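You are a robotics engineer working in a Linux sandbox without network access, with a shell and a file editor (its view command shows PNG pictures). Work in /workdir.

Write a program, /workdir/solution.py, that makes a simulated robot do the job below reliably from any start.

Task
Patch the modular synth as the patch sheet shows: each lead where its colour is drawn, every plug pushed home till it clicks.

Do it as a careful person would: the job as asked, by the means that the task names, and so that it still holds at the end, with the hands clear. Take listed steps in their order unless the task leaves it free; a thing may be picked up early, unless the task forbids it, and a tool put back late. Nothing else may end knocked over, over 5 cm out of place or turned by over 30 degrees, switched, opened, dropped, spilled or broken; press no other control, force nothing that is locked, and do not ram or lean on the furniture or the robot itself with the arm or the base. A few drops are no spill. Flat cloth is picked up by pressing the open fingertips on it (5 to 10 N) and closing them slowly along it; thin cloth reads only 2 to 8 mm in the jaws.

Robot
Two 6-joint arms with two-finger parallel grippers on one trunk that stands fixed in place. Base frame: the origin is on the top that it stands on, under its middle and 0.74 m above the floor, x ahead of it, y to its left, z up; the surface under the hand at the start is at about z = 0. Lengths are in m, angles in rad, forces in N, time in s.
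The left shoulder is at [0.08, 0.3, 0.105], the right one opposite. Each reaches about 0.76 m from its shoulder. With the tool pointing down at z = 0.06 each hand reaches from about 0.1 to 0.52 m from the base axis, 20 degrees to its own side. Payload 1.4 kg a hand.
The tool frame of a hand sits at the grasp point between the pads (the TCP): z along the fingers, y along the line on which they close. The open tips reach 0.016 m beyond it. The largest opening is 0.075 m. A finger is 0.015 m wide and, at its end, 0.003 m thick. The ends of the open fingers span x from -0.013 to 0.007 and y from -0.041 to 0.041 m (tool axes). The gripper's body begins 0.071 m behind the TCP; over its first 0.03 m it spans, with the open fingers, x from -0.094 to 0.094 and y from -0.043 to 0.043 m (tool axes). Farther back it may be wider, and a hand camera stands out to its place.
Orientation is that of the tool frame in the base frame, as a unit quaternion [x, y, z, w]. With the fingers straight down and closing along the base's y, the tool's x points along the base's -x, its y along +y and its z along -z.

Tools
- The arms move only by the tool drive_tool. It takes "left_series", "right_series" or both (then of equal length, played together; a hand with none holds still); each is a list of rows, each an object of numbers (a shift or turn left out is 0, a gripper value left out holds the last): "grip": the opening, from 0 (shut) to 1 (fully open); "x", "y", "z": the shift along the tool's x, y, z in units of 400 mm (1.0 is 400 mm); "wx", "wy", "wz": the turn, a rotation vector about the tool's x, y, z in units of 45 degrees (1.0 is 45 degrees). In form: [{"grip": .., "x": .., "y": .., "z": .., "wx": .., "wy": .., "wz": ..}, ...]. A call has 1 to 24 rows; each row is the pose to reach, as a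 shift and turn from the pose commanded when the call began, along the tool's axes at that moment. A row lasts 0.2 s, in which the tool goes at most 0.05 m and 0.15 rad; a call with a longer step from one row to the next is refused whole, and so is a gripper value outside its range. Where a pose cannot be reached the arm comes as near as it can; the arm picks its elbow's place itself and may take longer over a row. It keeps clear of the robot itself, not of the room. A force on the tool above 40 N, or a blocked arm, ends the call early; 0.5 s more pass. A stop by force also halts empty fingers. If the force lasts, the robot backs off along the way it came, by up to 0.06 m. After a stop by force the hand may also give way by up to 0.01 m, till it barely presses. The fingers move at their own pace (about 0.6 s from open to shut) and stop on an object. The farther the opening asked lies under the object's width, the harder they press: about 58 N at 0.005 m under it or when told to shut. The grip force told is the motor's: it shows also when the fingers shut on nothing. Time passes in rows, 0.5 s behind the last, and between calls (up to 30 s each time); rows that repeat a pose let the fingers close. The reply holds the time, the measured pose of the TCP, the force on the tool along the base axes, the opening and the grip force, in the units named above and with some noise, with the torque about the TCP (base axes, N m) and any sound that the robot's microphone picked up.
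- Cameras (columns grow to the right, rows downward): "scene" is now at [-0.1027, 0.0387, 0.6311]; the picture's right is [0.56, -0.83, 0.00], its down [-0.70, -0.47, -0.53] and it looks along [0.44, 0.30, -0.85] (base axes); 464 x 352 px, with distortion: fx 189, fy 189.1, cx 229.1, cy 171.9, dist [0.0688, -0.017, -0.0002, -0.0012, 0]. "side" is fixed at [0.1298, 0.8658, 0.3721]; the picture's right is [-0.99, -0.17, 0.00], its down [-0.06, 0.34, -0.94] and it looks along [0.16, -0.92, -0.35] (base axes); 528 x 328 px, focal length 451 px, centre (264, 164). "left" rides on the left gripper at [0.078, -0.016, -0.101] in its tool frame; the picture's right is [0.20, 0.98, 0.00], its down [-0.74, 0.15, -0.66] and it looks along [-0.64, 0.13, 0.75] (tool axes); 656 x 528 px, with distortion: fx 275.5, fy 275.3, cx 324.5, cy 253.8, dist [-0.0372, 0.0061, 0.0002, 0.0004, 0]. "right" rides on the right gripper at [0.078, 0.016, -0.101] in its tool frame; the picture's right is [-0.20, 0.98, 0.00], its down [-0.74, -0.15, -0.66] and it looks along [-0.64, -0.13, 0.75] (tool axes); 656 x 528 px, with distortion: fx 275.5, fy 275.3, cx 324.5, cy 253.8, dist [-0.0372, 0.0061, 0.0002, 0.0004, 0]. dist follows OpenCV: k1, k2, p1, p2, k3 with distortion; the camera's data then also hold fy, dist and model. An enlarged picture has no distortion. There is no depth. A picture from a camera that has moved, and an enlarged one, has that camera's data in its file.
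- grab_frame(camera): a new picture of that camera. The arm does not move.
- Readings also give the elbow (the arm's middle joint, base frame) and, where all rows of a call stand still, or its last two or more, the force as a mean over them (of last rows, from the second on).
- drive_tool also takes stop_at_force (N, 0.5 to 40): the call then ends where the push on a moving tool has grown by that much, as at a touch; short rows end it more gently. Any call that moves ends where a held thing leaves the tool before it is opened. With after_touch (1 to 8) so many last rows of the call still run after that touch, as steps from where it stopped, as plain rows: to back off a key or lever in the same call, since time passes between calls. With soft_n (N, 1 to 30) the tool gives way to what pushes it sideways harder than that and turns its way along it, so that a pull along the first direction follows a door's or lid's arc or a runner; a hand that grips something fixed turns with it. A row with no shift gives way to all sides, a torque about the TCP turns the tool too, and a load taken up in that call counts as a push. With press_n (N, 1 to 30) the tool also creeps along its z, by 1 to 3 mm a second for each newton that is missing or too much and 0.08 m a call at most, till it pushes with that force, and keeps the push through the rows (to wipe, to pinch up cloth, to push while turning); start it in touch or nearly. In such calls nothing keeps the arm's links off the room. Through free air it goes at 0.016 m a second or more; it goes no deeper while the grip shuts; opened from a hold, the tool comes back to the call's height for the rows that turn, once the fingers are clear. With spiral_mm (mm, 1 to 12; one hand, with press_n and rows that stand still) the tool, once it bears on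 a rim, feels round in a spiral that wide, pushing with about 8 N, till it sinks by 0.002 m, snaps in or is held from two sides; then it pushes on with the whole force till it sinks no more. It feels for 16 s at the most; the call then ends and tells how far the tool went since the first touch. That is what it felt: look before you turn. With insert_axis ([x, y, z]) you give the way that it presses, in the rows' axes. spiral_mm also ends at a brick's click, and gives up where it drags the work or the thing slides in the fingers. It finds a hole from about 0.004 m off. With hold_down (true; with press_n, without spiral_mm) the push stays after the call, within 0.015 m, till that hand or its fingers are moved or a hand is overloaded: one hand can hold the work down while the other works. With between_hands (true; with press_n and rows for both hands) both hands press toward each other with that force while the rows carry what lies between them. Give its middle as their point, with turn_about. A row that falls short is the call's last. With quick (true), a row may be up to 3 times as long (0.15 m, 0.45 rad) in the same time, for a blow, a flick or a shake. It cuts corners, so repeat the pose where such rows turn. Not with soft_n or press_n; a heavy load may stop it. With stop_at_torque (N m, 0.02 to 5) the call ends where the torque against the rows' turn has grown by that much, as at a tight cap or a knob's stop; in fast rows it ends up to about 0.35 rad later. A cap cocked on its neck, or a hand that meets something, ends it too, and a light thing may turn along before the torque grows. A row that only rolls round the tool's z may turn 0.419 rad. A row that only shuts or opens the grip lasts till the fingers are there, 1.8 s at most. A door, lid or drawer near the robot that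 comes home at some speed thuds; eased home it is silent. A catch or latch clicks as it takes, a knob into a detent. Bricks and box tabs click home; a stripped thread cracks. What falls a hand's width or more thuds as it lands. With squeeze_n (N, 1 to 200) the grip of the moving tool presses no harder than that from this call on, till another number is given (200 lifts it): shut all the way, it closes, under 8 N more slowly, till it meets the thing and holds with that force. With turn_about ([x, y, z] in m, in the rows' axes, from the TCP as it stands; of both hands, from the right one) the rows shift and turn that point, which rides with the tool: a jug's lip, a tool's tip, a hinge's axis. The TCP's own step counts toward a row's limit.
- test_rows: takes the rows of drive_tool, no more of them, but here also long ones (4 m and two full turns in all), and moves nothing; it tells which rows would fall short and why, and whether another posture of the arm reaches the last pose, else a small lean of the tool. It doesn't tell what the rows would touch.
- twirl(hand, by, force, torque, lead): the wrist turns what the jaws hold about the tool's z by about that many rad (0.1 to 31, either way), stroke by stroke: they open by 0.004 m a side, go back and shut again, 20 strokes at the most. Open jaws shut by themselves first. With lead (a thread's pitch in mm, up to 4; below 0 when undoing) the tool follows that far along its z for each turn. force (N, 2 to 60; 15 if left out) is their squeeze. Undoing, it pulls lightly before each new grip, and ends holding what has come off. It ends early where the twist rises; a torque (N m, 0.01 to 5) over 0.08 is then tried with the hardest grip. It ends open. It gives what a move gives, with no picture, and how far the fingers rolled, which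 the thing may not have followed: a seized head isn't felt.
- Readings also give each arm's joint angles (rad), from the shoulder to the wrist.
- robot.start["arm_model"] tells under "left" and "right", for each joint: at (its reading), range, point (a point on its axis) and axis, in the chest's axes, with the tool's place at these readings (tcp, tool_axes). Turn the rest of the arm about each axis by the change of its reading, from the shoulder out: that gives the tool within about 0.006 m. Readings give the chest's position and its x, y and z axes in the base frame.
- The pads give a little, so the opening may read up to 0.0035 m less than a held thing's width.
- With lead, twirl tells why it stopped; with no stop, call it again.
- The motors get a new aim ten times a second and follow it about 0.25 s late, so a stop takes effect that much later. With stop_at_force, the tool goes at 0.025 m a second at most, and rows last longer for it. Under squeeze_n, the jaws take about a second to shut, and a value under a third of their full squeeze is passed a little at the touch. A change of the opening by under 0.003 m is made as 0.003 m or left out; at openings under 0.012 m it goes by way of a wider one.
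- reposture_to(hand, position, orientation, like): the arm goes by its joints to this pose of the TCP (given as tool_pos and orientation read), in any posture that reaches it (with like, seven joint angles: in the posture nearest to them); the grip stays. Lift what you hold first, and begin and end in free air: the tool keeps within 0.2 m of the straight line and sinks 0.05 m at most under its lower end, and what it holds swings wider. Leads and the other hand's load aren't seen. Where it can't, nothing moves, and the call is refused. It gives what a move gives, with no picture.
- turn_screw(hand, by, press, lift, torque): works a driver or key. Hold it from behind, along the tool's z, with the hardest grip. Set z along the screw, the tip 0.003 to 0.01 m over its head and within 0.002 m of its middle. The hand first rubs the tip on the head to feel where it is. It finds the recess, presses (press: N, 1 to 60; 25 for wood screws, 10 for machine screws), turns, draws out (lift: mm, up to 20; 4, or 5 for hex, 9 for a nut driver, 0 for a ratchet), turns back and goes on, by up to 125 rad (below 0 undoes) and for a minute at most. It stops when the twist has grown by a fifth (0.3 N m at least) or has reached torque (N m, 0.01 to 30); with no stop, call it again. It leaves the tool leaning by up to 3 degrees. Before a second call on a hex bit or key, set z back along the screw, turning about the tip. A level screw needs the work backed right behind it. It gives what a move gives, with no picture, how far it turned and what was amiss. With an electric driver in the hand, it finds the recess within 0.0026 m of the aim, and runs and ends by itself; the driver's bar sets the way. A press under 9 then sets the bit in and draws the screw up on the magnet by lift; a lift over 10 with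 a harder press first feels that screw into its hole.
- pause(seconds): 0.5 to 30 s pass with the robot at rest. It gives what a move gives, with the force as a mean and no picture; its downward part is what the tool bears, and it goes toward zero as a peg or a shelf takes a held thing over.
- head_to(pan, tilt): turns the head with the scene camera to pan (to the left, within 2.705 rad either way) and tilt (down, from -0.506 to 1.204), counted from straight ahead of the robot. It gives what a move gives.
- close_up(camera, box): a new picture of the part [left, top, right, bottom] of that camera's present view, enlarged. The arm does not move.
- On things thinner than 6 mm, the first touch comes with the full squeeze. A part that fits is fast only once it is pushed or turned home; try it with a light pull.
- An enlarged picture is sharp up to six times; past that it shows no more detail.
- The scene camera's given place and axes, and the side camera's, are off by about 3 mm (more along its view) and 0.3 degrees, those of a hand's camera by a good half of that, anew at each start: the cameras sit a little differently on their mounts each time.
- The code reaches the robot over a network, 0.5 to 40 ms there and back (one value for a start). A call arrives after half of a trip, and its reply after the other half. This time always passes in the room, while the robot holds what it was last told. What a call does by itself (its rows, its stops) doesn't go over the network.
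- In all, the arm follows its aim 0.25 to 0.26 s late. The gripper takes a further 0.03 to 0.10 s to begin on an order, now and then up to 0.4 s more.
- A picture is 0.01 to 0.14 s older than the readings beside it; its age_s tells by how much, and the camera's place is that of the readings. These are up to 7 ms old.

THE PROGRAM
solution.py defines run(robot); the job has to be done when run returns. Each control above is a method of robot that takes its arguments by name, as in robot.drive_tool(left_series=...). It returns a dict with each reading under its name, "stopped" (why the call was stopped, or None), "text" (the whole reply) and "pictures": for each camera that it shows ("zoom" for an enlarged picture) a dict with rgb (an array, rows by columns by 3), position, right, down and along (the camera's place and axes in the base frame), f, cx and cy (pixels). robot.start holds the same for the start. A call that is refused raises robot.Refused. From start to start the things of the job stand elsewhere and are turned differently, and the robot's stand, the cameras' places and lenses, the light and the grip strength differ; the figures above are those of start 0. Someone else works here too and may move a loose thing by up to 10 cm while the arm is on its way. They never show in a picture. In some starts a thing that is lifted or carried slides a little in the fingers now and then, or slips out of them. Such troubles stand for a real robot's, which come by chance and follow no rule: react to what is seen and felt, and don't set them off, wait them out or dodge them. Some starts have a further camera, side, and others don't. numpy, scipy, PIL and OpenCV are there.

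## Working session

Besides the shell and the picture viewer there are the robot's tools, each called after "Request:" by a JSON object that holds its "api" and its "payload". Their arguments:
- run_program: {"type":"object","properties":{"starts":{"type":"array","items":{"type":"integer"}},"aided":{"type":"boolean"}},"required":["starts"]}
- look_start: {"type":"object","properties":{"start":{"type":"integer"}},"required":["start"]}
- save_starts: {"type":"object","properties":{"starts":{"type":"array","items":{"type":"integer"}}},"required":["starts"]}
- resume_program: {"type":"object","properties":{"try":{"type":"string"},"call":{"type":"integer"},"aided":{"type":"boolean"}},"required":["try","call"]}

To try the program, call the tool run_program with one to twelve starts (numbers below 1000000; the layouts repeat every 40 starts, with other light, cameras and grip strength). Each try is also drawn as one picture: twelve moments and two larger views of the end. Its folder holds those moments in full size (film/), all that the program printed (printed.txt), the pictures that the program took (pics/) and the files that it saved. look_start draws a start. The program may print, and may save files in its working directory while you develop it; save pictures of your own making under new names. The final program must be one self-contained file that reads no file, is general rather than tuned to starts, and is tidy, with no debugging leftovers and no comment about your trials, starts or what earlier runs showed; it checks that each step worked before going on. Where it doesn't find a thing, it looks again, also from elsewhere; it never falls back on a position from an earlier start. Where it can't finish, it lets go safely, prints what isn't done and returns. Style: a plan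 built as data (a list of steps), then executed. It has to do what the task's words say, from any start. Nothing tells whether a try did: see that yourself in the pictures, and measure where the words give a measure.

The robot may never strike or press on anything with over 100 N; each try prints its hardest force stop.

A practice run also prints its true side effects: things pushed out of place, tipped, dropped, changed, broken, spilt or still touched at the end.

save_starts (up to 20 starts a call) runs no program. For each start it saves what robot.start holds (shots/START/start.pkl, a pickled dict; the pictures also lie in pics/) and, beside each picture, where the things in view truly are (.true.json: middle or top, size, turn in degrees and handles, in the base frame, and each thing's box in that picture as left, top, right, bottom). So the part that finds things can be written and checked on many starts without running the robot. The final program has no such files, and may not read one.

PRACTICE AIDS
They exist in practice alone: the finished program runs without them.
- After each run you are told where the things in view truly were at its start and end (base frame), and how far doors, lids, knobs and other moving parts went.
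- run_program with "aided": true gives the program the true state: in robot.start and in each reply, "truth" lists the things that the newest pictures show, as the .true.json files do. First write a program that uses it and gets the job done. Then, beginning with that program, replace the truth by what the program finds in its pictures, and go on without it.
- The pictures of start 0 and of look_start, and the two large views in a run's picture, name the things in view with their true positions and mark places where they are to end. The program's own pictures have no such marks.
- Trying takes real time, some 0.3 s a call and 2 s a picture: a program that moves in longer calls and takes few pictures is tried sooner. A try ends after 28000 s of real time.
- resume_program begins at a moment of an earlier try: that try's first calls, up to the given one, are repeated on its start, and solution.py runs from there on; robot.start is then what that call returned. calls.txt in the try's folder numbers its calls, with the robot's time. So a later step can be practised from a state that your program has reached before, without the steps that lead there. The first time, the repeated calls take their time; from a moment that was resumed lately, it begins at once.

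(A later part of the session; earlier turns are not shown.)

```bash
cd /workdir; cat src/a_base.py src/b_panel.py
```

```text
"""Patch the modular synth as its patch sheet shows.

A plug lies flat on the table but has to be pushed in along the fingers, so each one changes hands twice:
the left hand picks it up, the right hand holds it by its pin, and the left hand takes it again from behind
and pushes it home. Every approach is steered by the camera of the hand that makes it.
"""
from collections import namedtuple
from contextlib import suppress
from itertools import islice, permutations, product

import cv2
import numpy as np
from scipy import ndimage as ndi
from scipy.optimize import least_squares
from scipy.spatial.transform import Rotation

# ---------------------------------------------------------------- geometry

MM = 1e-3
UP = np.array([0.0, 0.0, 1.0])
inv = np.linalg.inv
norm = np.linalg.norm


def unit(v):
    return np.asarray(v, float) / norm(v)


def rot(vector):
    return cv2.Rodrigues(np.asarray(vector, float))[0]


def rotvec(R):
    return Rotation.from_matrix(R).as_rotvec()


def heading(degrees):
    return np.array([np.cos(np.radians(degrees)), np.sin(np.radians(degrees)), 0.0])


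def axes(z, x):
    """The rotation with this z axis whose x axis is nearest to x."""
    z = unit(z)
    x = unit(x - z * np.dot(x, z))
    return np.c_[x, np.cross(z, x), z]


def pose(R, place=(0, 0, 0), point=(0, 0, 0)):
    """The pose with rotation R that has its own `point` at `place`."""
    M = np.eye(4)
    M[:3, :3], M[:3, 3] = R, place - R @ point
    return M


def shifted(M, by):
    return pose(M[:3, :3], M[:3, 3] + by)


def apply(M, points):
    return np.asarray(points, float) @ M[:3, :3].T + M[:3, 3]


def nudged(M, x):
    return M @ pose(rot(x[3:]), x[:3])


def between(A, B, t):
    return pose(A[:3, :3] @ rot(rotvec(A[:3, :3].T @ B[:3, :3]) * t), A[:3, 3] * (1 - t) + B[:3, 3] * t)


def apart(A, B):
    return norm(A[:3, 3] - B[:3, 3]), norm(rotvec(A[:3, :3].T @ B[:3, :3]))


def solve_pose(M, residuals, weights, damping):
    """A few reweighted Gauss-Newton steps on the first len(damping) freedoms of the pose M."""
    n = len(damping)
    for _ in range(5):
        e = residuals(M)
        J = np.stack([(residuals(nudged(M, d)) - e) / 1e-5 for d in np.eye(6)[:n] * 1e-5], 1)
        w = weights(e)
        x = np.linalg.solve(J.T @ (J * w[:, None]) + np.diag(damping), -J.T @ (w * e))
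        M = nudged(M, np.r_[x, np.zeros(6 - n)])
    return M


# ---------------------------------------------------------------- pictures

COLOURS = ("red", "green", "blue", "yellow")


def sample(image, uv, outside=0.0):
    uv = np.asarray(uv, np.float32)
    return cv2.remap(image, uv[..., 0], uv[..., 1], cv2.INTER_LINEAR, borderValue=outside)


def filled(shape, *outlines):
    """A mask of the convex hulls of these sets of pixel positions."""
    mask = np.zeros(shape, np.uint8)
    for uv in outlines:
        cv2.fillConvexPoly(mask, cv2.convexHull((uv * 16).astype(np.int32)), 1, 8, 4)
    return mask.astype(np.float32)


class Picture:
    def __init__(self, data, cast=1.0, error=0.0):
        self.rgb = data["rgb"].astype(np.float32)
        self.cast = cast
        self.position = np.array(data["position"], float) - error
        self.R = Rotation.from_matrix(np.c_[data["right"], data["down"], data["along"]]).as_matrix()
        self.f = np.array([data["f"], data.get("fy", data["f"])], float)
        self.centre = np.array([data["cx"], data["cy"]], float)
        self.dist = np.array(data.get("dist", np.zeros(5)), float)
        self.size = np.array(self.rgb.shape[1::-1])
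        self.grey = self.rgb.mean(2)
        self.tints = {}

    def leave_out(self, points):
        """Mark the part of the picture that the thing with these corners hides."""
        self.grey[filled(self.grey.shape, self.project(points)) > 0] = np.nan

    def depth(self, points):
        return (points - self.position) @ self.R[:, 2]

    def scale(self, point):
        """Pixels per millimetre at this point."""
        return self.f[0] * MM / max(self.depth(point), 0.02)

    def project(self, points):
        d = (np.asarray(points, float) - self.position) @ self.R
        x = np.clip(d[..., :2] / np.maximum(d[..., 2:], 1e-3), -2, 2)
        k1, k2, p1, p2 = self.dist[:4]
        a, b = x[..., :1], x[..., 1:]
        r2 = a * a + b * b
        x = x * (1 + k1 * r2 + k2 * r2 ** 2) + np.concatenate(
            [2 * p1 * a * b + p2 * (r2 + 2 * a * a), p1 * (r2 + 2 * b * b) + 2 * p2 * a * b], -1)
        return x * self.f + self.centre

    def point_at(self, uv, depth):
        x = cv2.undistortPoints(((uv - self.centre) / self.f).reshape(1, 1, 2), np.eye(3), self.dist)
        return self.position + self.R @ np.r_[x.ravel(), 1] * depth

    def table_colour(self):
        """The commonest colour of the table top, which serves as this camera's neutral."""
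        table = np.dstack(np.meshgrid(np.linspace(0.15, 0.37, 60), np.linspace(-0.42, 0.42, 200), 0))
        pixels = sample(self.rgb, self.project(table)).reshape(-1, 3) + 4
        ratio = np.log(pixels / pixels[:, 1:2])[(pixels[:, 1] > 50) & (pixels.max(1) < 250)]
        cast = np.array([0.03, 0.0, -0.35])
        for radius in (0.3, 0.15, 0.1):
            near = norm(ratio - cast, axis=1) < radius
            if near.sum() > 30:
                cast = np.median(ratio[near], 0)
        return np.exp(cast).astype(np.float32)

    def tint(self, colour):
        """How much each pixel has this colour: about 1 on a lead, 0 on anything neutral."""
        if colour not in self.tints:
            r, g, b = cv2.split(cv2.GaussianBlur((self.rgb + 4) / self.cast, (0, 0), 0.7))
            if colour == "red":
                excess = (r - np.maximum(g, b)) / 0.68
            elif colour == "green":
                excess = (g - np.maximum(r, b)) / 0.52
            elif colour == "blue":
                excess = (b - np.maximum(r, 0.9 * g)) / 0.6
            else:
                excess = (g - b - 2 * np.maximum(0, 0.7 * r - g) - 2 * np.maximum(0, g - r)) / 0.5
            self.tints[colour] = np.clip(excess / (np.maximum(np.maximum(r, g), b) + 12), 0, 1)
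        return self.tints[colour]


# ---------------------------------------------------------------- the panel and its drawing on the sheet
# Panel frame: origin in the middle of the face, x to the right, y up the slope, z out of it. Layout in mm.

JACKS = {
    "sequencer pitch": (-123, -6), "oscillator pitch": (-67, -6), "filter cutoff": (11, -6),
    "wobbler sine": (67, -6), "sequencer gate": (-101, -42), "oscillator sub": (-69.5, -42),
    "oscillator pulse": (-42.5, -42), "filter in": (-13.5, -42), "filter out": (13.5, -42),
    "wobbler ramp": (56, -42), "output in": (112, -42),
}
MODULES = range(-112, 113, 56)
KNOBS = [(u, 32) for u in MODULES]
SCREWS = [(u + du, v) for u in MODULES for du in (-21, 21) for v in (-61, 61)]
PANEL_SLOPE, PANEL_HEIGHT = 45, 0.0754
JACK_RADIUS = 5.7


def on_panel(uv, height=0.0):
    uv = np.asarray(uv, float) * MM
    return np.concatenate([uv, np.full(uv.shape[:-1] + (1,), height)], -1)


def is_dark(u):
    return (abs(u) > 28) & (abs(u) < 84)


def facing_robot(place, slope):
    """A panel frame at this place that leans back from the robot."""
    up = rot([0, -np.radians(slope), 0])[:, 0]
    return pose(np.c_[[0, -1, 0], up, np.cross([0, -1, 0], up)], place)


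def panel_edges():
    """Rows of (u, v, direction toward the light side, weight) along the edges on the panel."""
    edges = []
    for u in (-84, -28, 28, 84):
        side = 1 if is_dark(u - 1) else -1
        edges += [(u + 0.4 * side, v, side, 0, 1.0) for v in range(-60, 61, 3)]
    for u in range(-136, 137, 3):
        if not is_dark(u - 2) and not is_dark(u + 2):
            edges += [(u, -64, 0, 1, 0.5), (u, 64, 0, -1, 0.5)]
    for (u, v), radius, n in [(c, JACK_RADIUS, 16) for c in JACKS.values()] + [(c, 2.3, 8) for c in SCREWS]:
        side = -1 if is_dark(u) else 1
        for a in np.arange(n) * 2 * np.pi / n:
            edges.append((u + radius * np.cos(a), v + radius * np.sin(a), side * np.cos(a), side * np.sin(a), 1.0))
    return np.array(edges)


def panel_grid(cell, margin=0):
    half_u, half_v = 146 + margin, 70 + margin
    return np.dstack(np.meshgrid(np.arange(-half_u, half_u, cell) + cell / 2,
                                 np.arange(half_v, -half_v, -cell) - cell / 2))


def panel_image(cell, on_paper):
    grid = panel_grid(cell)
    u, v = grid[..., 0], grid[..., 1]
    image = np.where(is_dark(u), 0.15, 1.0)
    image[(abs(u) > 140) | (abs(v) > 64)] = 1.25 if on_paper else 0.15
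    for centre in JACKS.values():
        image[norm(grid - centre, axis=2) < JACK_RADIUS] = 0.7
    for centre in KNOBS:
        image[norm(grid - centre, axis=2) < 9] = 0.35 if on_paper else 0.1
    return image.astype(np.float32)


def search_panel(picture, guess, reach, turns, scales, on_paper=False, cell=2.0):
    """The best match of the panel's pattern within `reach` mm of the guess, and its score."""
    def slopes(image):
        image = cv2.GaussianBlur(image, (0, 0), 1.0)
        return cv2.Sobel(image, -1, 1, 0) / 8, cv2.Sobel(image, -1, 0, 1) / 8

    grey = cv2.GaussianBlur(np.log(picture.grey + 12), (0, 0), 0.8)
    pattern = slopes(panel_image(cell, on_paper))
    weight, n = np.hypot(*pattern), int(reach / cell)
    grid = panel_grid(cell, n * cell)
    best, best_score = guess, -1
    for turn in turns:
        M = guess @ pose(rot(UP * np.radians(turn)))
        for scale in scales:
            seen = slopes(sample(grey, picture.project(apply(M, on_panel(grid * scale))), np.nan))
            strength = np.hypot(*seen) + 0.06
            match = sum(cv2.matchTemplate(np.nan_to_num(s / strength), p, cv2.TM_CCORR) for s, p in zip(seen, pattern))
            match /= cv2.matchTemplate(np.where(np.isnan(strength), 0.15, 1).astype(np.float32), weight, cv2.TM_CCORR)
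            _, score, _, (i, j) = cv2.minMaxLoc(match)
            if score > best_score:
                middle = apply(M, on_panel(np.array([i - n, n - j]) * cell * scale))
                best = pose(M[:3, :3], picture.position + (middle - picture.position) / scale)
                best_score = score
    return best, best_score


def fit_panel(picture, M):
    """The panel's pose refined on its edges, and the share of the edges in view that agree with it."""
    grey = cv2.GaussianBlur(picture.grey, (0, 0), 0.6)
    edges = panel_edges()
    points, normals = on_panel(edges[:, :2]), on_panel(edges[:, 2:4])
    rows = np.arange(len(edges))
    for span in (7, 5, 3, 2, 1.2, 1.0):
        t, dt = np.linspace(-span, span, 41, retstep=True)
        profile = sample(grey, picture.project(apply(M, points[:, None] + normals[:, None] * t[:, None])), np.nan)
        in_view = ~np.isnan(profile).any(1)
        profile = np.nan_to_num(profile)
        rise = np.gradient(ndi.gaussian_filter1d(profile, 0.3 / dt, axis=1, mode="nearest"), axis=1) / dt
        i = np.clip((rise * np.exp(-0.5 * (t / span) ** 2)).argmax(1), 1, 39)
        before, peak, after = rise[rows, i - 1], rise[rows, i], rise[rows, i + 1]
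        contrast = peak / (profile.mean(1) + 20)
        seen = in_view & (peak >= before) & (peak >= after) & (contrast > 0.04)
        offset = t[i] + dt * np.clip(0.5 * (before - after) / np.minimum(before - 2 * peak + after, -1e-6), -1, 1)
        found = points + normals * offset[:, None]
        hit = picture.project(apply(M, found))
        along = picture.project(apply(M, found + 0.3 * np.cross(normals, UP))) - hit
        across = along[:, ::-1] * [1, -1] / (norm(along, axis=1, keepdims=True) + 1e-9) / picture.scale(M[:3, 3])
        trust = seen * edges[:, 4] * np.clip(contrast / 0.15, 0, 1)

        def residuals(M):
            return ((picture.project(apply(M, points)) - hit) * across).sum(1)

        M = solve_pose(M, residuals, lambda e: trust / (1 + (4 * e / span) ** 2) ** 2, [1e3] * 3 + [10] * 3)
    return M, np.sum(seen & (abs(residuals(M)) < 0.4)) / (in_view.sum() + 30)


def read_sheet(picture, panel):
    """{colour: its two jacks} as the sheet behind the synth shows it, or None if it can't be read for sure."""
    above = apply(panel, on_panel((0, 190), -0.02))
    matches = [search_panel(picture, facing_robot(above, slope), 170, (-8, -4, 0, 4, 8),
                            np.arange(0.96, 1.35, 0.05), on_paper=True) for slope in (60, 75)]
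    drawing = max(matches, key=lambda match: match[1])[0]
    grid = panel_grid(0.5, 8)
    uv = picture.project(apply(drawing, on_panel(grid)))
    names, places = list(JACKS), np.array(list(JACKS.values()), float)
    patch, discs, jacks = {}, [], []
    for colour in COLOURS:
        thickness = ndi.distance_transform_edt(sample(picture.tint(colour), uv) > 0.4)
        thickness[(abs(grid[..., 1] + 24) > 32)] = 0
        labels, count = ndi.label(thickness > max(7, 0.75 * thickness.max()))
        found = [grid[labels == k + 1].mean(0) for k in range(count)]
        nearest = [norm(places - disc, axis=1).argmin() for disc in found]
        if count == 2:
            patch[colour] = [names[k] for k in nearest]
            discs += found
            jacks += nearest
        elif count:
            return None
    if len(set(jacks)) < max(len(jacks), 6):
        return None
    H = cv2.findHomography(np.array(discs), places[jacks])[0]
    if H is None or norm(cv2.perspectiveTransform(np.array([discs]), H)[0] - places[jacks], axis=1).max() > 3:
        return None
    return patch
```

```bash
cd /workdir; cat src/c_plug.py src/d_table.py src/z_debug.py; cat dev/tr.py dev/mix.py dev/build.py
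```

```text
# ---------------------------------------------------------------- plugs
# Plug frame: origin at the shoulder, where the pin leaves the body; z toward the pin's tip.

def rings(*sections):
    """Points on circles about the z axis, each given as (z, radius) in mm."""
    a = np.arange(48) * np.pi / 24
    return np.vstack([np.c_[r * np.cos(a), r * np.sin(a), np.full(48, z)] for z, r in sections]) * MM


BODY = rings((0, 5.1), (-0.8, 5.8), (-25.2, 5.8), (-26, 5.1))
TAPER = rings((-26, 4.1), (-36, 2.6))
PLUG_RADIUS = 5.9 * MM
PLUG_TIP, PLUG_MIDDLE, PLUG_TAIL = UP * 14 * MM, UP * -13 * MM, UP * -36 * MM


def plug_at(shoulder, direction):
    return pose(axes(direction, np.eye(3)[np.argmin(np.abs(direction))]), shoulder)


def outline(picture, M):
    """Points of the plug that lie on its outline in the picture, with the outline's outward normals."""
    hulls = []
    for part in (BODY, TAPER):
        uv = picture.project(apply(M, part)).astype(np.float32)
        corners = cv2.convexHull(uv, returnPoints=False)[:, 0]
        hulls.append((part[corners], uv[corners]))
    spacing = max(cv2.arcLength(hulls[0][1], True) / 140, 0.1)
    points, normals = [], []
    for (part, uv), (_, other) in zip(hulls, hulls[::-1]):
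        sides = np.roll(uv, -1, 0) - uv
        lengths = norm(sides, axis=1) + 1e-9
        starts = np.r_[0, np.cumsum(lengths)]
        s = np.arange(0, starts[-1] - 1e-3, spacing)
        j = np.searchsorted(starts, s, side="right") - 1
        x = part[j] + (np.roll(part, -1, 0) - part)[j] * ((s - starts[j]) / lengths[j])[:, None]
        free = [cv2.pointPolygonTest(other, (u, v), True) < -spacing for u, v in picture.project(apply(M, x))]
        keep = np.array(free, bool) & (x[:, 2] > PLUG_TAIL[2] + MM)
        points.append(x[keep])
        normals.append((sides[j, ::-1] * [1, -1] / lengths[j, None])[keep])
    return np.vstack(points), np.vstack(normals)


def fit_plug(picture, colour, M, turn, depth, length=0.04):
    """The plug's pose refined on the outline of its front `length`, and the share of it that agrees.

    `turn` (rad) and `depth` (m) tell how far the pose may be off in direction and in distance from the camera.
    """
    tint, rgb = picture.tint(colour), cv2.GaussianBlur(picture.rgb, (0, 0), 0.7)
    first, ray = M, unit(M[:3, 3] - picture.position)
    for span in (4, 3, 2, 1.2, 0.8, 0.6):
        points, normals = outline(picture, M)
        front = points[:, 2] > -length
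        points, normals = points[front], normals[front]
        if len(points) < 10:
            return first, 0.0
        scale = picture.scale(M[:3, 3])
        half = max(span * scale, 2.5)
        t, dt = np.linspace(-half, half, 41, retstep=True)
        uv = picture.project(apply(M, points))
        lines = uv[:, None] + normals[:, None] * t[:, None]
        profile = sample(tint, lines, np.nan)
        k = max(1, round(max(1.5, 0.3 * scale) / dt))
        padded = np.pad(np.nan_to_num(profile), ((0, 0), (k, k)), mode="edge")
        drop = padded[:, :-2 * k] - padded[:, 2 * k:]
        i = (ndi.gaussian_filter1d(drop, k / 2, axis=1) * np.exp(-0.5 * (t / half) ** 2)).argmax(1)
        seen = ~np.isnan(profile).any(1) & (drop[np.arange(len(i)), i] > 0.22) & (i > 0) & (i < 40)
        edge = (np.gradient(sample(rgb, lines), axis=1) ** 2).sum(2) ** 2
        edge *= abs(t - t[i][:, None]) <= max(2, 0.25 * scale)
        hit = uv + normals * (edge @ t / (edge.sum(1) + 1e-9))[:, None]

        def residuals(M):
            return np.r_[((picture.project(apply(M, points)) - hit) * normals).sum(1) / scale,
                         0.5 * np.cross(M[:3, 2], first[:3, 2]) / turn, 0.5 * (M[:3, 3] - first[:3, 3]) @ ray / depth]

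        def weights(e):
            return np.r_[seen / (1 + (e[:-4] / (0.3 * span)) ** 2) ** 2, np.ones(4)]

        M = solve_pose(M, residuals, weights, [3e3] * 3 + [3] * 2)
    return M, np.mean(seen & (abs(residuals(M)[:-4]) < 0.35))


def spot_plug(picture, colour, guess, reach, length=0.04):
    """The guess, shifted across the view onto the most plug-like patch of colour within about `reach`."""
    front = np.maximum(BODY, [-1, -1, -length])
    middle, n = apply(guess, front.mean(0)), 45
    scale = picture.scale(middle)
    k = min(1.0, 1.5 / scale)
    tint = cv2.resize(np.clip(picture.tint(colour) / 0.6, 0, 1), None, fx=k, fy=k, interpolation=cv2.INTER_AREA)
    centre = picture.project(middle) * k
    body = filled((2 * n + 1, 2 * n + 1), picture.project(apply(guess, front)) * k - centre + n)
    rim = cv2.dilate(body, np.ones((7, 7))) - body
    match = cv2.matchTemplate(np.pad(tint, n), body / (body.sum() + 1) - 0.6 * rim / (rim.sum() + 1), cv2.TM_CCORR)
    v, u = np.indices(match.shape)
    match -= 0.15 * ((u - centre[0]) ** 2 + (v - centre[1]) ** 2) / (reach / MM * scale * k) ** 2
    best = np.unravel_index(match.argmax(), match.shape)[::-1]
    return shifted(guess, picture.point_at(np.array(best) / k, picture.depth(middle)) - middle), match.max()


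def fit_front(picture, colour, guess, axis, pivots, depth):
    """Like fit_plug, where only the front stands out of fingers in which it may have pivoted about this axis."""
    fits = []
    for degrees in pivots:
        turned = pose(rot(axis * np.radians(degrees)) @ guess[:3, :3], guess[:3, 3])
        plug, share = fit_plug(picture, colour, spot_plug(picture, colour, turned, 0.008, 0.007)[0], 0.01, depth, 0.012)
        fits.append((plug, share - 0.002 * abs(degrees)))
    return max(fits, key=lambda fit: fit[1])


# ---------------------------------------------------------------- what lies on the table

class TableMap:
    """The table in front of the robot seen from above, a cell to the millimetre: one layer for each colour."""
    CORNER, SHAPE = np.array([0.07, -0.22]), (490, 800)

    def __init__(self, pictures, panel, plugged):
        self.eye = pictures[0].position
        cells = self.place(np.moveaxis(np.indices(self.SHAPE), 0, -1))
        self.layers = {colour: np.zeros(self.SHAPE, np.float32) for colour in COLOURS}
        inset = np.zeros(self.SHAPE)
        for picture in pictures:
            uv = picture.project(cells)
            margin = np.minimum(uv, picture.size - 1 - uv).min(2)
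            better, inset = margin > inset, np.maximum(inset, margin)
            for colour, layer in self.layers.items():
                layer[better] = sample(picture.tint(colour), uv)[better]
        face, *cheeks = [apply(panel, on_panel([(u, v) for u in ends for v in (-66, 70)], 0.004))
                         for ends in ((-154, 154), (-154, -138), (138, 154))]
        hidden = [face] + [np.vstack([cheek, cheek * [1, 1, 0]]) for cheek in cheeks]
        hidden += [apply(M, np.vstack([BODY, TAPER]) * 1.2) for M in plugged]
        self.open = 1 - filled(self.SHAPE, *[self.shadow(points) for points in hidden])
        for layer in self.layers.values():
            layer *= self.open
            full = np.clip(cv2.blur(layer, (7, 7)).max(), 0.6, 1)
            layer[:] = np.clip((layer / full - 0.45) / 0.3, 0, 1)

    def place(self, cells):
        xy = self.CORNER + np.asarray(cells) * MM
        return np.concatenate([xy, np.full(xy.shape[:-1] + (1,), PLUG_RADIUS)], -1)

    def shadow(self, points):
        """The map's (column, row) that these points cover for the camera."""
        rays = points - self.eye
        xy = self.eye[:2] + rays[..., :2] * (PLUG_RADIUS - self.eye[2]) / rays[..., 2:]
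        return ((xy - self.CORNER) / MM)[..., ::-1]

    def plugs(self, colour):
        """Poses of the plugs of this colour, the clearest first."""
        layer, found = self.layers[colour], []
        thick = cv2.blur(layer, (9, 9))
        while thick.max() > 0.55 and len(found) < 12:
            cell = np.array(np.unravel_index(thick.argmax(), self.SHAPE))
            score, M = self.match_plug(layer, cell)
            found.append((score, M))
            cv2.circle(thick, cell[::-1].tolist(), 6, 0, -1)
            if score > 0.5:
                thick *= 1 - filled(self.SHAPE, self.shadow(apply(M, np.vstack([BODY, TAPER]))))
        plugs = []
        for score, M in sorted(found, key=lambda item: -item[0]):
            middle = apply(M, PLUG_MIDDLE)
            offsets = [apply(inv(other), middle) - PLUG_MIDDLE for _, other in plugs]
            if score > 0.5 and all(norm(d[:2]) > 0.009 or abs(d[2]) > 0.028 for d in offsets):
                plugs.append((score, M))
        self.scores = [round(s, 2) for s, _ in plugs], [round(s, 2) for s, _ in found]  #D
        return [M for _, M in plugs]

    def match_plug(self, layer, cell, n=42, reach=14):
        patch = cv2.getRectSubPix(layer, (2 * (n + reach) + 1,) * 2, cell[::-1].astype(float).tolist())
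        best = (-1, None)
        for angle in range(0, 360, 6):
            M = pose(axes(heading(angle), UP), self.place(cell), PLUG_MIDDLE)
            body, tail, core, nose = [filled((2 * n + 1,) * 2, self.shadow(apply(M, part)) - cell[::-1] + n)
                                      for part in (BODY, TAPER, BODY * [0.4, 0.4, 1], rings((2, 4), (12, 4)))]
            tail, nose = tail * (1 - body), nose * (1 - body)
            rim = cv2.dilate(body, np.ones((7, 7))) * (1 - body) * (1 - tail)
            pattern = sum(weight * part / (part.sum() + 1)
                          for weight, part in ((1.2, body), (-0.4, core), (0.2, tail), (-0.5, rim), (-0.2, nose)))
            _, score, _, (column, row) = cv2.minMaxLoc(cv2.matchTemplate(patch, pattern, cv2.TM_CCORR))
            if score > best[0]:
                best = (score, shifted(M, np.array([row - reach, column - reach, 0]) * MM))
        return best

    def covers(self, upper, lower):
        """Whether one lead lies across the other: then it bridges gaps in that one."""
        lead, top = [(self.layers[colour] > 0.5).astype(np.uint8) for colour in (lower, upper)]
        core = cv2.erode(lead, np.ones((3, 3))) > 0
        bridges = cv2.dilate(top, np.ones((21, 21))) & cv2.dilate(lead, np.ones((31, 31)))
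        pieces = [(np.bincount(ndi.label(mask, np.ones((3, 3)))[0][core]) > 10).sum() for mask in (lead, lead | bridges)]
        return pieces[0] > pieces[1]

    def middle(self, colour):
        return self.place(ndi.center_of_mass(cv2.erode(self.layers[colour], np.ones((3, 3))) + 1e-9))

    def room(self, colour):
        """For each cell, how far it is from the synth and from leads of other colours."""
        taken = sum(layer for c, layer in self.layers.items() if c != colour) + (1 - self.open)
        return ndi.distance_transform_edt(taken < 0.5) * MM




import os, traceback, pickle
np.set_printoptions(precision=3, suppress=True, linewidth=200)
_log = open("trace.txt", "a", buffering=1)
_n = [0, 0]


def _fmt(a):
    if isinstance(a, np.ndarray):
        return str(a.round(1) if abs(a).max() > 1.5 else a.round(3))
    return str(a).replace("np.float64", "").replace("array", "")


def _note(self, *args, picture=None, plug=None, panel=None, table=None):
    tag = ""
    if picture is not None or table is not None:
        _n[0] += 1
        tag = f"<{_n[0]:03d}>"
        os.makedirs("dbg", exist_ok=True)
        if picture is not None:
            im = picture.rgb.astype(np.uint8).copy()
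            if plug is not None:
                for part in (BODY, TAPER, rings((0, 1.75), (13, 1.75), (14, 0.6))):
                    cv2.polylines(im, [(cv2.convexHull(picture.project(apply(plug, part)).astype(np.float32)) * 16).astype(np.int32)], True, (255, 0, 255), 1, cv2.LINE_AA, 4)
            if panel is not None:
                for uv in picture.project(apply(panel, on_panel(list(JACKS.values())))):
                    cv2.circle(im, tuple((uv * 16).astype(int).tolist()), 24, (0, 255, 255), -1, cv2.LINE_AA, 4)
        else:
            tm = self.table
            im = sum(tm.layers[c][..., None] * np.array(col) for c, col in zip(COLOURS, ((255, 0, 0), (0, 255, 0), (60, 100, 255), (255, 255, 0))))
            im = np.clip(im + (1 - tm.open[..., None]) * 50, 0, 255).astype(np.uint8)
            for P in table:
                a, b = tm.shadow(apply(P, [PLUG_TAIL, PLUG_TIP])).astype(int)
                cv2.arrowedLine(im, tuple(a.tolist()), tuple(b.tolist()), (255, 255, 255), 1)
            im = im[::-1, ::-1].copy()
        cv2.imwrite(f"dbg/{_n[0]:03d}.jpg", im[:, :, ::-1])
    print(f"[{_n[1]}] {self.reply['time_s']}", tag, *[_fmt(a) for a in args], file=_log)


def _trace(self, arm, q):
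    r = self.reply
    extra = [l for l in r["text"].split("\n") if not l.startswith(("left_", "right_", "chest", "head", "time_s", "left joints allow", "right joints allow"))]
    _note(self, "  ", arm.name, arm.pose()[:3, 3], "err", ((arm.pose()[:3, 3] - arm.forward(q)[:3, 3]) * 1000).round(1).tolist(), "F", r[arm.name + "_ft_force"], "w", arm.opening(), *extra)


class _Counted:
    def __init__(self, robot):
        self._robot = robot

    def __getattr__(self, name):
        f = getattr(self._robot, name)
        if name in ("start", "Refused"):
            return f

        def g(**k):
            _n[1] += 1
            return f(**k)
        return g


def _snap(self):
    _note(self, "snap", picture=self.scene_view([0.3, 0.13, 0.12], 0.28))


Job.note, Job.trace, Job.snap = _note, _trace, _snap
_run = run


def run(robot):
    try:
        _run(_Counted(robot))
    except Exception:
        print(traceback.format_exc()[-600:])
import sys,re
# tr.py run_start from to   (call numbers) | tr.py run_start  (steps and setbacks)
L=open(f'/workdir/runs/{sys.argv[1]}/trace.txt').read().split('\n')
def short(l):
    l=re.sub(r'\s+',' ',l).replace('[ ','[').replace(' ]',']').replace(', ',',').replace('0.','.').replace('Step(colour=','').replace('jack=','').replace("'",'')
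    return re.sub(r'^(\[\d+\]) [\d.]+',r'\1',l)[:int(sys.argv[4]) if len(sys.argv)>4 else 150]
for l in L:
    m=re.match(r'\[(\d+)\]',l)
    if not m: continue
    if len(sys.argv)>2:
        if int(sys.argv[2])<=int(m[1])<=int(sys.argv[3]): print(short(l))
    elif re.search('STEP|SETBACK|lost|draw out|UNSEATED|plan',l): print(short(l.split('loops')[0])[:110])
import sys,glob
from mont import *
# mix.py run:start:id,... cols w h
items=[a.split(':') for a in sys.argv[1].split(',')]
fs=[f'/workdir/runs/{r}_start{s}/dbg/{int(i):03d}.jpg' for r,s,i in items]
cols,w,h=map(int,sys.argv[2:5])
save('/workdir/dev/v/a.png',mont([cv2.imread(f)[:,:,::-1] for f in fs],cols,(w,h),[f'{s}:{i}' for r,s,i in items]))
import glob,sys,re
src=''.join(open(f).read() for f in sorted(glob.glob('/workdir/src/[a-y]_*.py')))
open('/workdir/dev/main.py','w').write(src)
if len(sys.argv)>1:
    if sys.argv[1]=='final': src=''.join(l for l in src.splitlines(True) if not l.rstrip().endswith('#D'))
    else: src+=open('/workdir/src/z_debug.py').read()
    open('/workdir/solution.py','w').write(src.rstrip('\n')+'\n')
```

```bash
cd /workdir; sed -n 272,302p src/f_job.py; cd dev; python3 tr.py 030_start81; 
```

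```text
    def rake(self, step, plug):
        """Drag a plug that can't be gripped toward open table with the shut fingertips."""
        left, middle = self.left, apply(plug, PLUG_MIDDLE)
        away, distance = self.off_synth(middle)
        if distance > 0.09:
            away = unit(self.free_spot(step, middle) - middle + 1e-4 * heading(0))
        beyond = -away * np.clip(distance - 0.004, 0.003, 0.022) - UP * PLUG_RADIUS

        def behind(R, height):
            return self.raised(pose(R, apply(plug, PLUG_MIDDLE) + beyond, UP * FINGERTIP), height)

        def merit(R):
            poses = [behind(R, 0.06), behind(R, 0), shifted(behind(R, 0), away * 0.07)]
            return (5 * min(0.2, *(left.reach(M)[1] for M in poses)) + 30 * self.clearance(left, poses[1], 0, False)
                    - 0.3 * abs(R[:, 0] @ away))

        R = max((axes(-UP - away * slant, rot(UP * np.radians(turn)) @ away)
                 for slant in (0.3, 0.55, 0.8) for turn in (-120, -90, -60, 60, 90, 120)), key=merit)
        self.note("rake", away, distance, R[:, 2], R[:, 0], merit(R))  #D
        left.grip(0)
        left.travel(behind(R, 0.06), span=0.1)
        with suppress(Setback):
            plug = self.watch(left, step.colour, plug, 0.025)
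            left.move(behind(R, 0.025))
            plug = self.watch(left, step.colour, plug, 0.008)
        left.touch(behind(R, -0.002), 0.007)
        self.snap()  #D
        left.touch(shifted(behind(R, -0.002), away * 0.07), 0.01)
        self.snap()  #D
        left.touch(shifted(left.pose(), UP * 0.06), 0.015)
[11] plan [oscillator pulse,filter in,filter out,filter cutoff,wobbler sine,output in,sequencer pitch,oscillat
[11] STEP red,oscillator pulse,
[108] STEP red,filter in,
[193] STEP green,filter out,
[282] STEP blue,filter cutoff,
[376] STEP blue,wobbler sine,
[463] STEP green,output in,
[568] STEP yellow,sequencer pitch,
[667] STEP yellow,oscillator pitch,
[772] <171> lost
[772] SETBACK yellow oscillator pitch the left hands camera doesnt make out the panel
[788] STEP yellow,oscillator pitch,
[810] SETBACK yellow oscillator pitch the plug lay where it cant be gripped and has been raked out first
[821] STEP yellow,oscillator pitch,
[836] SETBACK yellow oscillator pitch the left hands camera doesnt show the yellow plug where it should be
[851] STEP yellow,oscillator pitch,
[867] SETBACK yellow oscillator pitch the plug lay where it cant be gripped and has been raked out first
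[882] STEP yellow,oscillator pitch,
[900] SETBACK yellow oscillator pitch the plug lay where it cant be gripped and has been raked out first
[912] STEP yellow,oscillator pitch,
[928] SETBACK yellow oscillator pitch the plug lay where it cant be gripped and has been raked out first
[940] STEP yellow,oscillator pitch,
[955] SETBACK yellow oscillator pitch the plug lay where it cant be gripped and has been raked out first
[970] STEP yellow,oscillator pitch,
[982] SETBACK yellow oscillator pitch the left arm was stopped: stopped in row 12 (left hand): the force on th
[995] STEP yellow,oscillator pitch,
[1016] SETBACK yellow oscillator pitch the plug lay where it cant be gripped and has been raked out first
```

```bash
cd /workdir/dev; python3 tr.py 030_start81 735 812 190; python3 mix.py 030:81:168,030:81:169,030:81:170,030:81:171,030:81:172,030:81:174 3 560 450
```

```text
[737] right [.301 -.237 .206] err [1.3,3.0,6.3] F [-.1,.4,-1.5] w .0179
[737] roll -50
[737] route left 1 .006
[744] left [.366 .23 .141] err [-.6,-.4,1.4] F [.4,-.2,-2.2] w .0106
[745] panel .43 .31 [.433 .164 .085] [-.732 .033 .681]
[745] <159> in hand .87 [.7 -.4 27.3] [-.002 -. 1.] tip [5.9 -2.4 46.9]
[746] left [.384 .235 .123] err [-1.2,1.0,-1.5] F [.1,-1.0,.6] w .0106
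[747] panel .45 .36 [.432 .163 .084] [-.731 .033 .682]
[747] <160> in hand .91 [.7 -.2 27.3] [-.002 -. 1.] tip [-1.9 -1.6 22.3]
[748] left [.393 .232 .112] err [-2.2,-1.0,-1.3] F [-.9,.5,1.0] w .0106
[749] panel .44 .35 [.431 .161 .084] [-.731 .042 .681]
[749] <161> in hand .72 [.7 -.2 27.3] [-.002 -. 1.] tip [-.5 -1.5 8.4]
[750] left [.399 .232 .106] err [-5.9,1.9,2.5] F [-1.8,1.9,6.9] w .0106
[751] panel .42 .37 [.431 .162 .084] [-.733 .035 .679]
[751] <162> in hand .93 [.6 . 27.2] [-.002 -. 1.] tip [-.5 -2.6 -.3]
[752] left [.39 .232 .116] err [.3,-.9,1.2] F [.1,-.1,-1.7] w .0106
[753] left [.394 .23 .111] err [-.7,-.7,-2.2] F [-1.9,1.1,-1.6] w .0106
[754] panel .44 .33 [.431 .161 .085] [-.733 .039 .679]
[754] <163> in hand .8 [.7 -.3 27.] [-.002 -. 1.] tip [.3 -2.7 6.8]
[755] left [.399 .23 .106] err [-7.0,-.0,1.8] F [-11.3,3.3,5.2] w .0106
[756] panel .42 .38 [.431 .161 .084] [-.732 .039 .68]
[756] <164> in hand .93 [.7 -.2 27.] [-.002 -. 1.] tip [.6 -2.1 -.]
[757] left [.393 .23 .119] err [2.5,-.3,4.4] F [.1,1.1,-1.5] w .0106
[758] left [.396 .231 .115] err [.9,.8,1.4] F [-1.5,-.2,1.4] w .0106
[759] panel .43 .36 [.431 .162 .084] [-.731 .04 .681]
[759] <165> in hand .85 [.9 -.2 27.1] [-.002 -. 1.] tip [.8 2.2 8.5]
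[760] left [.404 .232 .105] err [-3.1,.3,.8] F [-6.6,.3,1.6] w .0106
[761] panel .42 .34 [.431 .162 .084] [-.732 .039 .681]
[761] <166> in hand .85 [.7 -.2 27.] [-.002 -. 1.] tip [-.4 .5 -3.9]
[762] left [.406 .232 .103] err [-4.1,.2,3.6] F [-6.6,-.1,4.1] w .0106
[763] panel .42 .4 [.431 .162 .084] [-.732 .038 .68]
[763] <167> in hand .83 [.3 -.2 26.8] [-.002 -. 1.] tip [-.4 .4 -7.3]
[764] push 22 stopped in row 6 [.0,-1.3,-.6] 
[765] panel .42 .42 [.431 .161 .083] [-.731 .038 .682]
[765] <168> in hand .85 [.8 -.1 27.2] [-.002 -. 1.] tip [-.1 .1 -12.4]
[766] push 34 stopped in row 7 [-.9,-.5,1.2] 
[767] panel .43 .43 [.43 .161 .083] [-.731 .039 .681]
[767] <169> in hand .87 [1.1 -.1 27.3] [-.002 -. 1.] tip [.4 -.3 -12.7]
[768] push 40 stopped in row 8 [.7,.4,-.2] 
[769] panel .43 .41 [.43 .161 .082] [-.731 .038 .681]
[769] <170> in hand .91 [1.1 -.5 27.4] [-.002 -. 1.] tip [1. -.7 -12.9]
[770] left [.374 .232 .103] err [-4.1,.3,-26.7] F [7.6,-3.7,-15.4] w .0106 stops so far: 1,the hardest at 42 N
[771] left [.372 .231 .1] err [-22.3,-.2,-12.4] F [-5.1,1.0,6.0] w .0106 stops so far: 1,the hardest at 42 N
[772] panel .27 .13 [.402 .165 .083] [-.673 .157 .723]
[772] <171> lost
[772] SETBACK yellow oscillator pitch the left hands camera doesnt make out the panel
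[773] <172> snap
[774] left [.359 .231 .102] err [7.0,-.8,-19.6] F [8.3,-3.1,-14.7] w .0104 stops so far: 1,the hardest at 42 N
[775] <173> snap
[777] grip left .026 .0264
[779] left [.354 .231 .172] err [15.1,-2.2,17.4] F [.1,.5,-1.0] w .0264 stops so far: 2,the hardest at 42 N
[779] route left 1 .033
[788] left [.299 .451 .201] err [-.8,1.4,.7] F [-1.9,.1,-.6] w .0264 stops so far: 2,the hardest at 42 N
[788] STEP yellow,oscillator pitch,loops=(red,blue,green)) 1
[789] synth .54 [.379 .157 .092]
[789] <174> panel at [.395 .162 .075] 7.7
[792] <175> plugs yellow [] []
[792] route left 1 .03
[796] left [.282 .33 .149] err [2.1,.1,-.7] F [-1.6,.2,-1.1] w .0264 stops so far: 2,the hardest at 42 N
[797] <176> plugs yellow [.71,.63,.6] [(([.346,.238]),(12.0),([],dtype=float64))]
[797] rake [-.991 -.134 .] .005827284821407652 [.478 .065 -.876] [.272 .937 .218] .7401035215932313
[798] grip left 0 .0
[798] route left 3 .002
[800] left [.296 .226 .078] err [7.7,-2.8,2.9] F [-.5,1.2,2.0] w .0 stops so far: 2,the hardest at 42 N
[801] <177> watch left .02 .07 [1.5 2.2 -.3] [. -. -.] in tool [1.2 4.1 89.4]
[802] <178> watch left .23 .32 [2.1 -28.9 3.7] [-1. 6. 7.] in tool [-12. 29.3 61.2]
[803] left [.32 .205 .069] err [-5.0,1.5,-3.0] F [-4.6,1.3,-.7] w .0 stops so far: 2,the hardest at 42 N
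[804] <179> watch left .28 .14 [-1.6 -4.6 -2.4] [-. . 1.] in tool [-3.6 .2 38.9]
[805] <180> watch left .31 .12 [-11. -4.4 -2.1] [-. 1. 2.] in tool [-3.5 -.1 38.5]
[806] left [.326 .206 .049] err [-4.3,2.0,3.4] F [-8.7,-1.7,6.9] w .0 stops so far: 2,the hardest at 42 N
[807] <181> snap
[808] left [.26 .196 .044] err [-.7,1.8,-1.6] F [1.7,-2.0,-.3] w .0 stops so far: 2,the hardest at 42 N
[809] <182> snap
[810] left [.259 .198 .102] err [-1.2,1.2,-1.8] F [.8,-.2,-1.1] w .0 stops so far: 2,the hardest at 42 N
[810] SETBACK yellow oscillator pitch the plug lay where it cant be gripped and has been raked out first
[811] <183> snap
[812] grip left .026 .0259
```

View /workdir/dev/v/a.png

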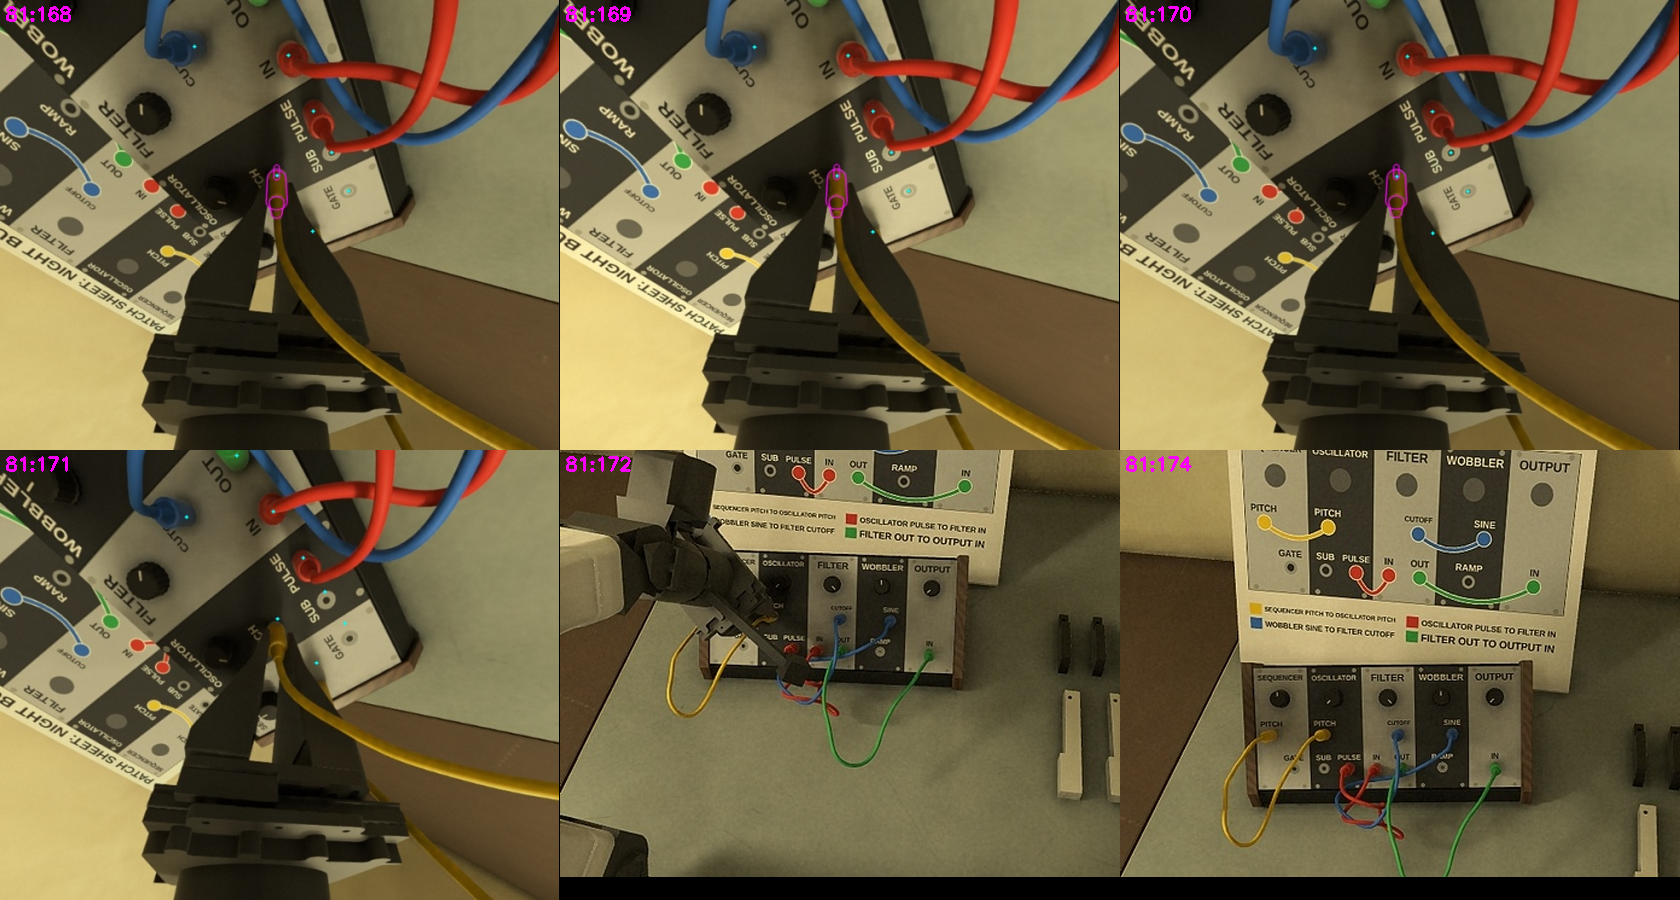

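```bash
cd /workdir/runs/030_start81; ls; sed -n 755,775p calls.txt | cut -c1-260; grep -c snap calls.txt; grep -n "heard" trace.txt | cut -c1-220
```

```text
calls.txt
dbg
film
film.png
pics
printed.txt
solution.py
trace.txt
755 758.2 s drive_tool
756 758.2 s grab_frame
757 759.5 s drive_tool
758 760.4 s drive_tool
759 760.4 s grab_frame
760 762.1 s drive_tool
761 762.1 s grab_frame
762 763.6 s drive_tool
763 763.6 s grab_frame
764 765.8 s drive_tool
765 765.8 s grab_frame
766 768.0 s drive_tool
767 768.0 s grab_frame
768 770.5 s drive_tool
769 770.5 s grab_frame
770 772.4 s drive_tool
771 773.7 s drive_tool
772 773.7 s grab_frame
773 773.8 s close_up
774 775.2 s drive_tool
775 775.2 s close_up
0
94:[103] 108.0  push 22 stopped in row 5  [-1.9, -0.7, 0.5] heard: snap
166:[188] 198.9  push 22 stopped in row 5  [-0.2, -0.1, 0.9] heard: snap
231:[277] 289.0  push 22 stopped in row 5  [1.6, -2.0, -0.7] heard: snap
305:[371] 381.0  push 22 stopped in row 6  [0.0, -0.4, -0.8] heard: snap
372:[458] 470.9  push 22 stopped in row 6  [-0.8, -0.1, 3.9] heard: snap
461:[563] 571.4  push 22 stopped in row 6  [0.4, 1.1, -0.8] heard: snap
531:[662] 669.0  push 22 stopped in row 6  [0.0, -1.0, -0.5] heard: snap
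```

```bash
cd /workdir/runs; grep -h "\] [0-9.]*  push" 0{26,27,28,29,30}_start*/trace.txt | sed 's/.*push //' | awk '{h=($0 ~ /heard/)?"heard":"silent"; print $1, h}' | sort | uniq -c; for f in 0{26,27,28,29,30}_start*/trace.txt; do grep -A3 "  push" $f | grep -E "push|in hand" | paste - - | grep -v heard | sed -E 's/\[([0-9]+)\] [0-9.]+ +push/\1 push/; s/\t.*tip/ tip/' | sed "s|^|${f%%/*} |"; done
```

```text
    149 22 heard
     16 22 silent
      2 34 heard
     10 34 silent
      1 40 heard
      9 40 silent
027_start4 [450] 474.8 <095> in hand 0.96 [-1.2  0.7 26.6] [-0.004 -0.     1.   ] tip [  0.9   0.  -13.3]	535 push 22 stopped in row 5  [-0.7, 0.1, 1.0] 
027_start4 1063 push 22 stopped in row 11 [-1.9, 1.7, 2.6]  tip [ 18.6 -33.7 -26.8]
027_start4 1071 push 22 stopped in row 7  [0.1, -0.6, 1.2]  tip [ -3.2  -3.3 -28.4]
027_start4 1073 push 34 stopped in row 6  [-2.1, 0.0, 1.1]  tip [ -3.   -3.7 -28.2]
027_start4 1075 push 40 stopped in row 7  [-1.9, -0.6, 1.6]  tip [ -2.5  -3.9 -28. ]
027_start4 1083 push 22 stopped in row 8  [0.2, 0.0, 0.1]  tip [ -1.4  -3.3 -28.5]
027_start4 1085 push 34 stopped in row 6  [-0.5, 0.8, 0.1]  tip [ -1.   -4.  -28.4]
027_start4 1087 push 40 stopped in row 7  [-0.8, 0.1, 0.4]  tip [ -1.1  -4.6 -27.8]
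027_start4 1097 push 22 stopped in row 8  [-4.1, 0.7, 5.7]  tip [  3.4   3.1 -26.4]
027_start4 1099 push 34 stopped in row 7  [-4.5, 0.0, 7.0]  tip [  3.7   3.1 -26.8]
027_start4 1101 push 40 stopped in row 7  [-4.9, 0.4, 6.9]  tip [  3.8   2.8 -26.5]
027_start4 1109 push 22 stopped in row 8  [-2.6, 0.1, 4.8]  tip [ -1.1  -0.5 -25.3]
027_start4 1111 push 34 stopped in row 7  [-5.1, 0.4, 6.3]  tip [ -0.6  -1.  -25.5]
027_start4 1113 push 40 stopped in row 7  [-5.0, -0.1, 8.3]  tip [ -0.6  -1.2 -25.4]
027_start4 1126 push 22 stopped in row 7  [-3.8, -0.5, 4.9]  tip [ -1.8   1.8 -25.3]
027_start4 1128 push 34 stopped in row 7  [-4.4, 0.1, 6.0]  tip [ -0.9   1.3 -25.6]
027_start4 1130 push 40 stopped in row 7  [-3.8, 0.9, 6.7]  tip [ -0.7   1.3 -25.7]
027_start5 522 push 22 stopped in row 6  [-2.1, 1.3, -0.1]  tip [ 1.7  0.6 -0.7]
030_start37 310 push 22 stopped in row 7  [1.5, -2.1, -2.7]  tip [  0.2   0.6 -12.3]
030_start42 1020 push 22 stopped in row 5  [0.4, -0.8, -1.7]  tip [ -0.6   0.6 -11. ]
030_start42 1022 push 34 stopped in row 6  [0.0, 0.9, -1.4]  tip [ -0.3   0.6 -10.9]
030_start42 1024 push 40 stopped in row 7  [-1.7, 0.1, 0.6]  tip [  0.3   0.3 -11.4]
030_start42 1040 push 22 stopped in row 5  [0.6, -1.5, -1.6]  tip [  0.1   0.  -10.9]
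030_start48 801 push 22 stopped in row 6  [-0.1, -1.1, -1.2]  tip [  0.1  -0.5 -10.2]
030_start48 803 push 34 stopped in row 7  [-0.2, -0.8, -1.1]  tip [ -0.1  -0.5 -10.3]
030_start48 805 push 40 stopped in row 8  [0.4, -1.8, -1.6]  tip [  0.4  -1.  -10.3]
030_start49 893 push 22 stopped in row 5  [-5.8, 0.1, 6.6]  tip [ -0.4   0.5 -11.6]
030_start49 895 push 34 stopped in row 6  [-3.8, -0.2, 5.7]  tip [ -0.6   0.4 -11.8]
030_start49 897 push 40 stopped in row 6  [-2.4, -2.1, 4.3]  tip [ -0.5   0.1 -11.8]
030_start65 545 push 22 stopped in row 6  [0.8, -2.5, 0.0]  tip [  0.6   0.5 -10.6]
030_start65 547 push 34 stopped in row 8  [1.1, -0.9, 0.1]  tip [  0.7   0.2 -10.9]
030_start81 764 push 22 stopped in row 6  [0.0, -1.3, -0.6]  tip [ -0.1   0.1 -12.4]
030_start81 766 push 34 stopped in row 7  [-0.9, -0.5, 1.2]  tip [  0.4  -0.3 -12.7]
030_start81 768 push 40 stopped in row 8  [0.7, 0.4, -0.2]  tip [  1.   -0.7 -12.9]grep: 028_start*/trace.txt: No such file or directory
grep: 028_start*/trace.txt: No such file or directory
```

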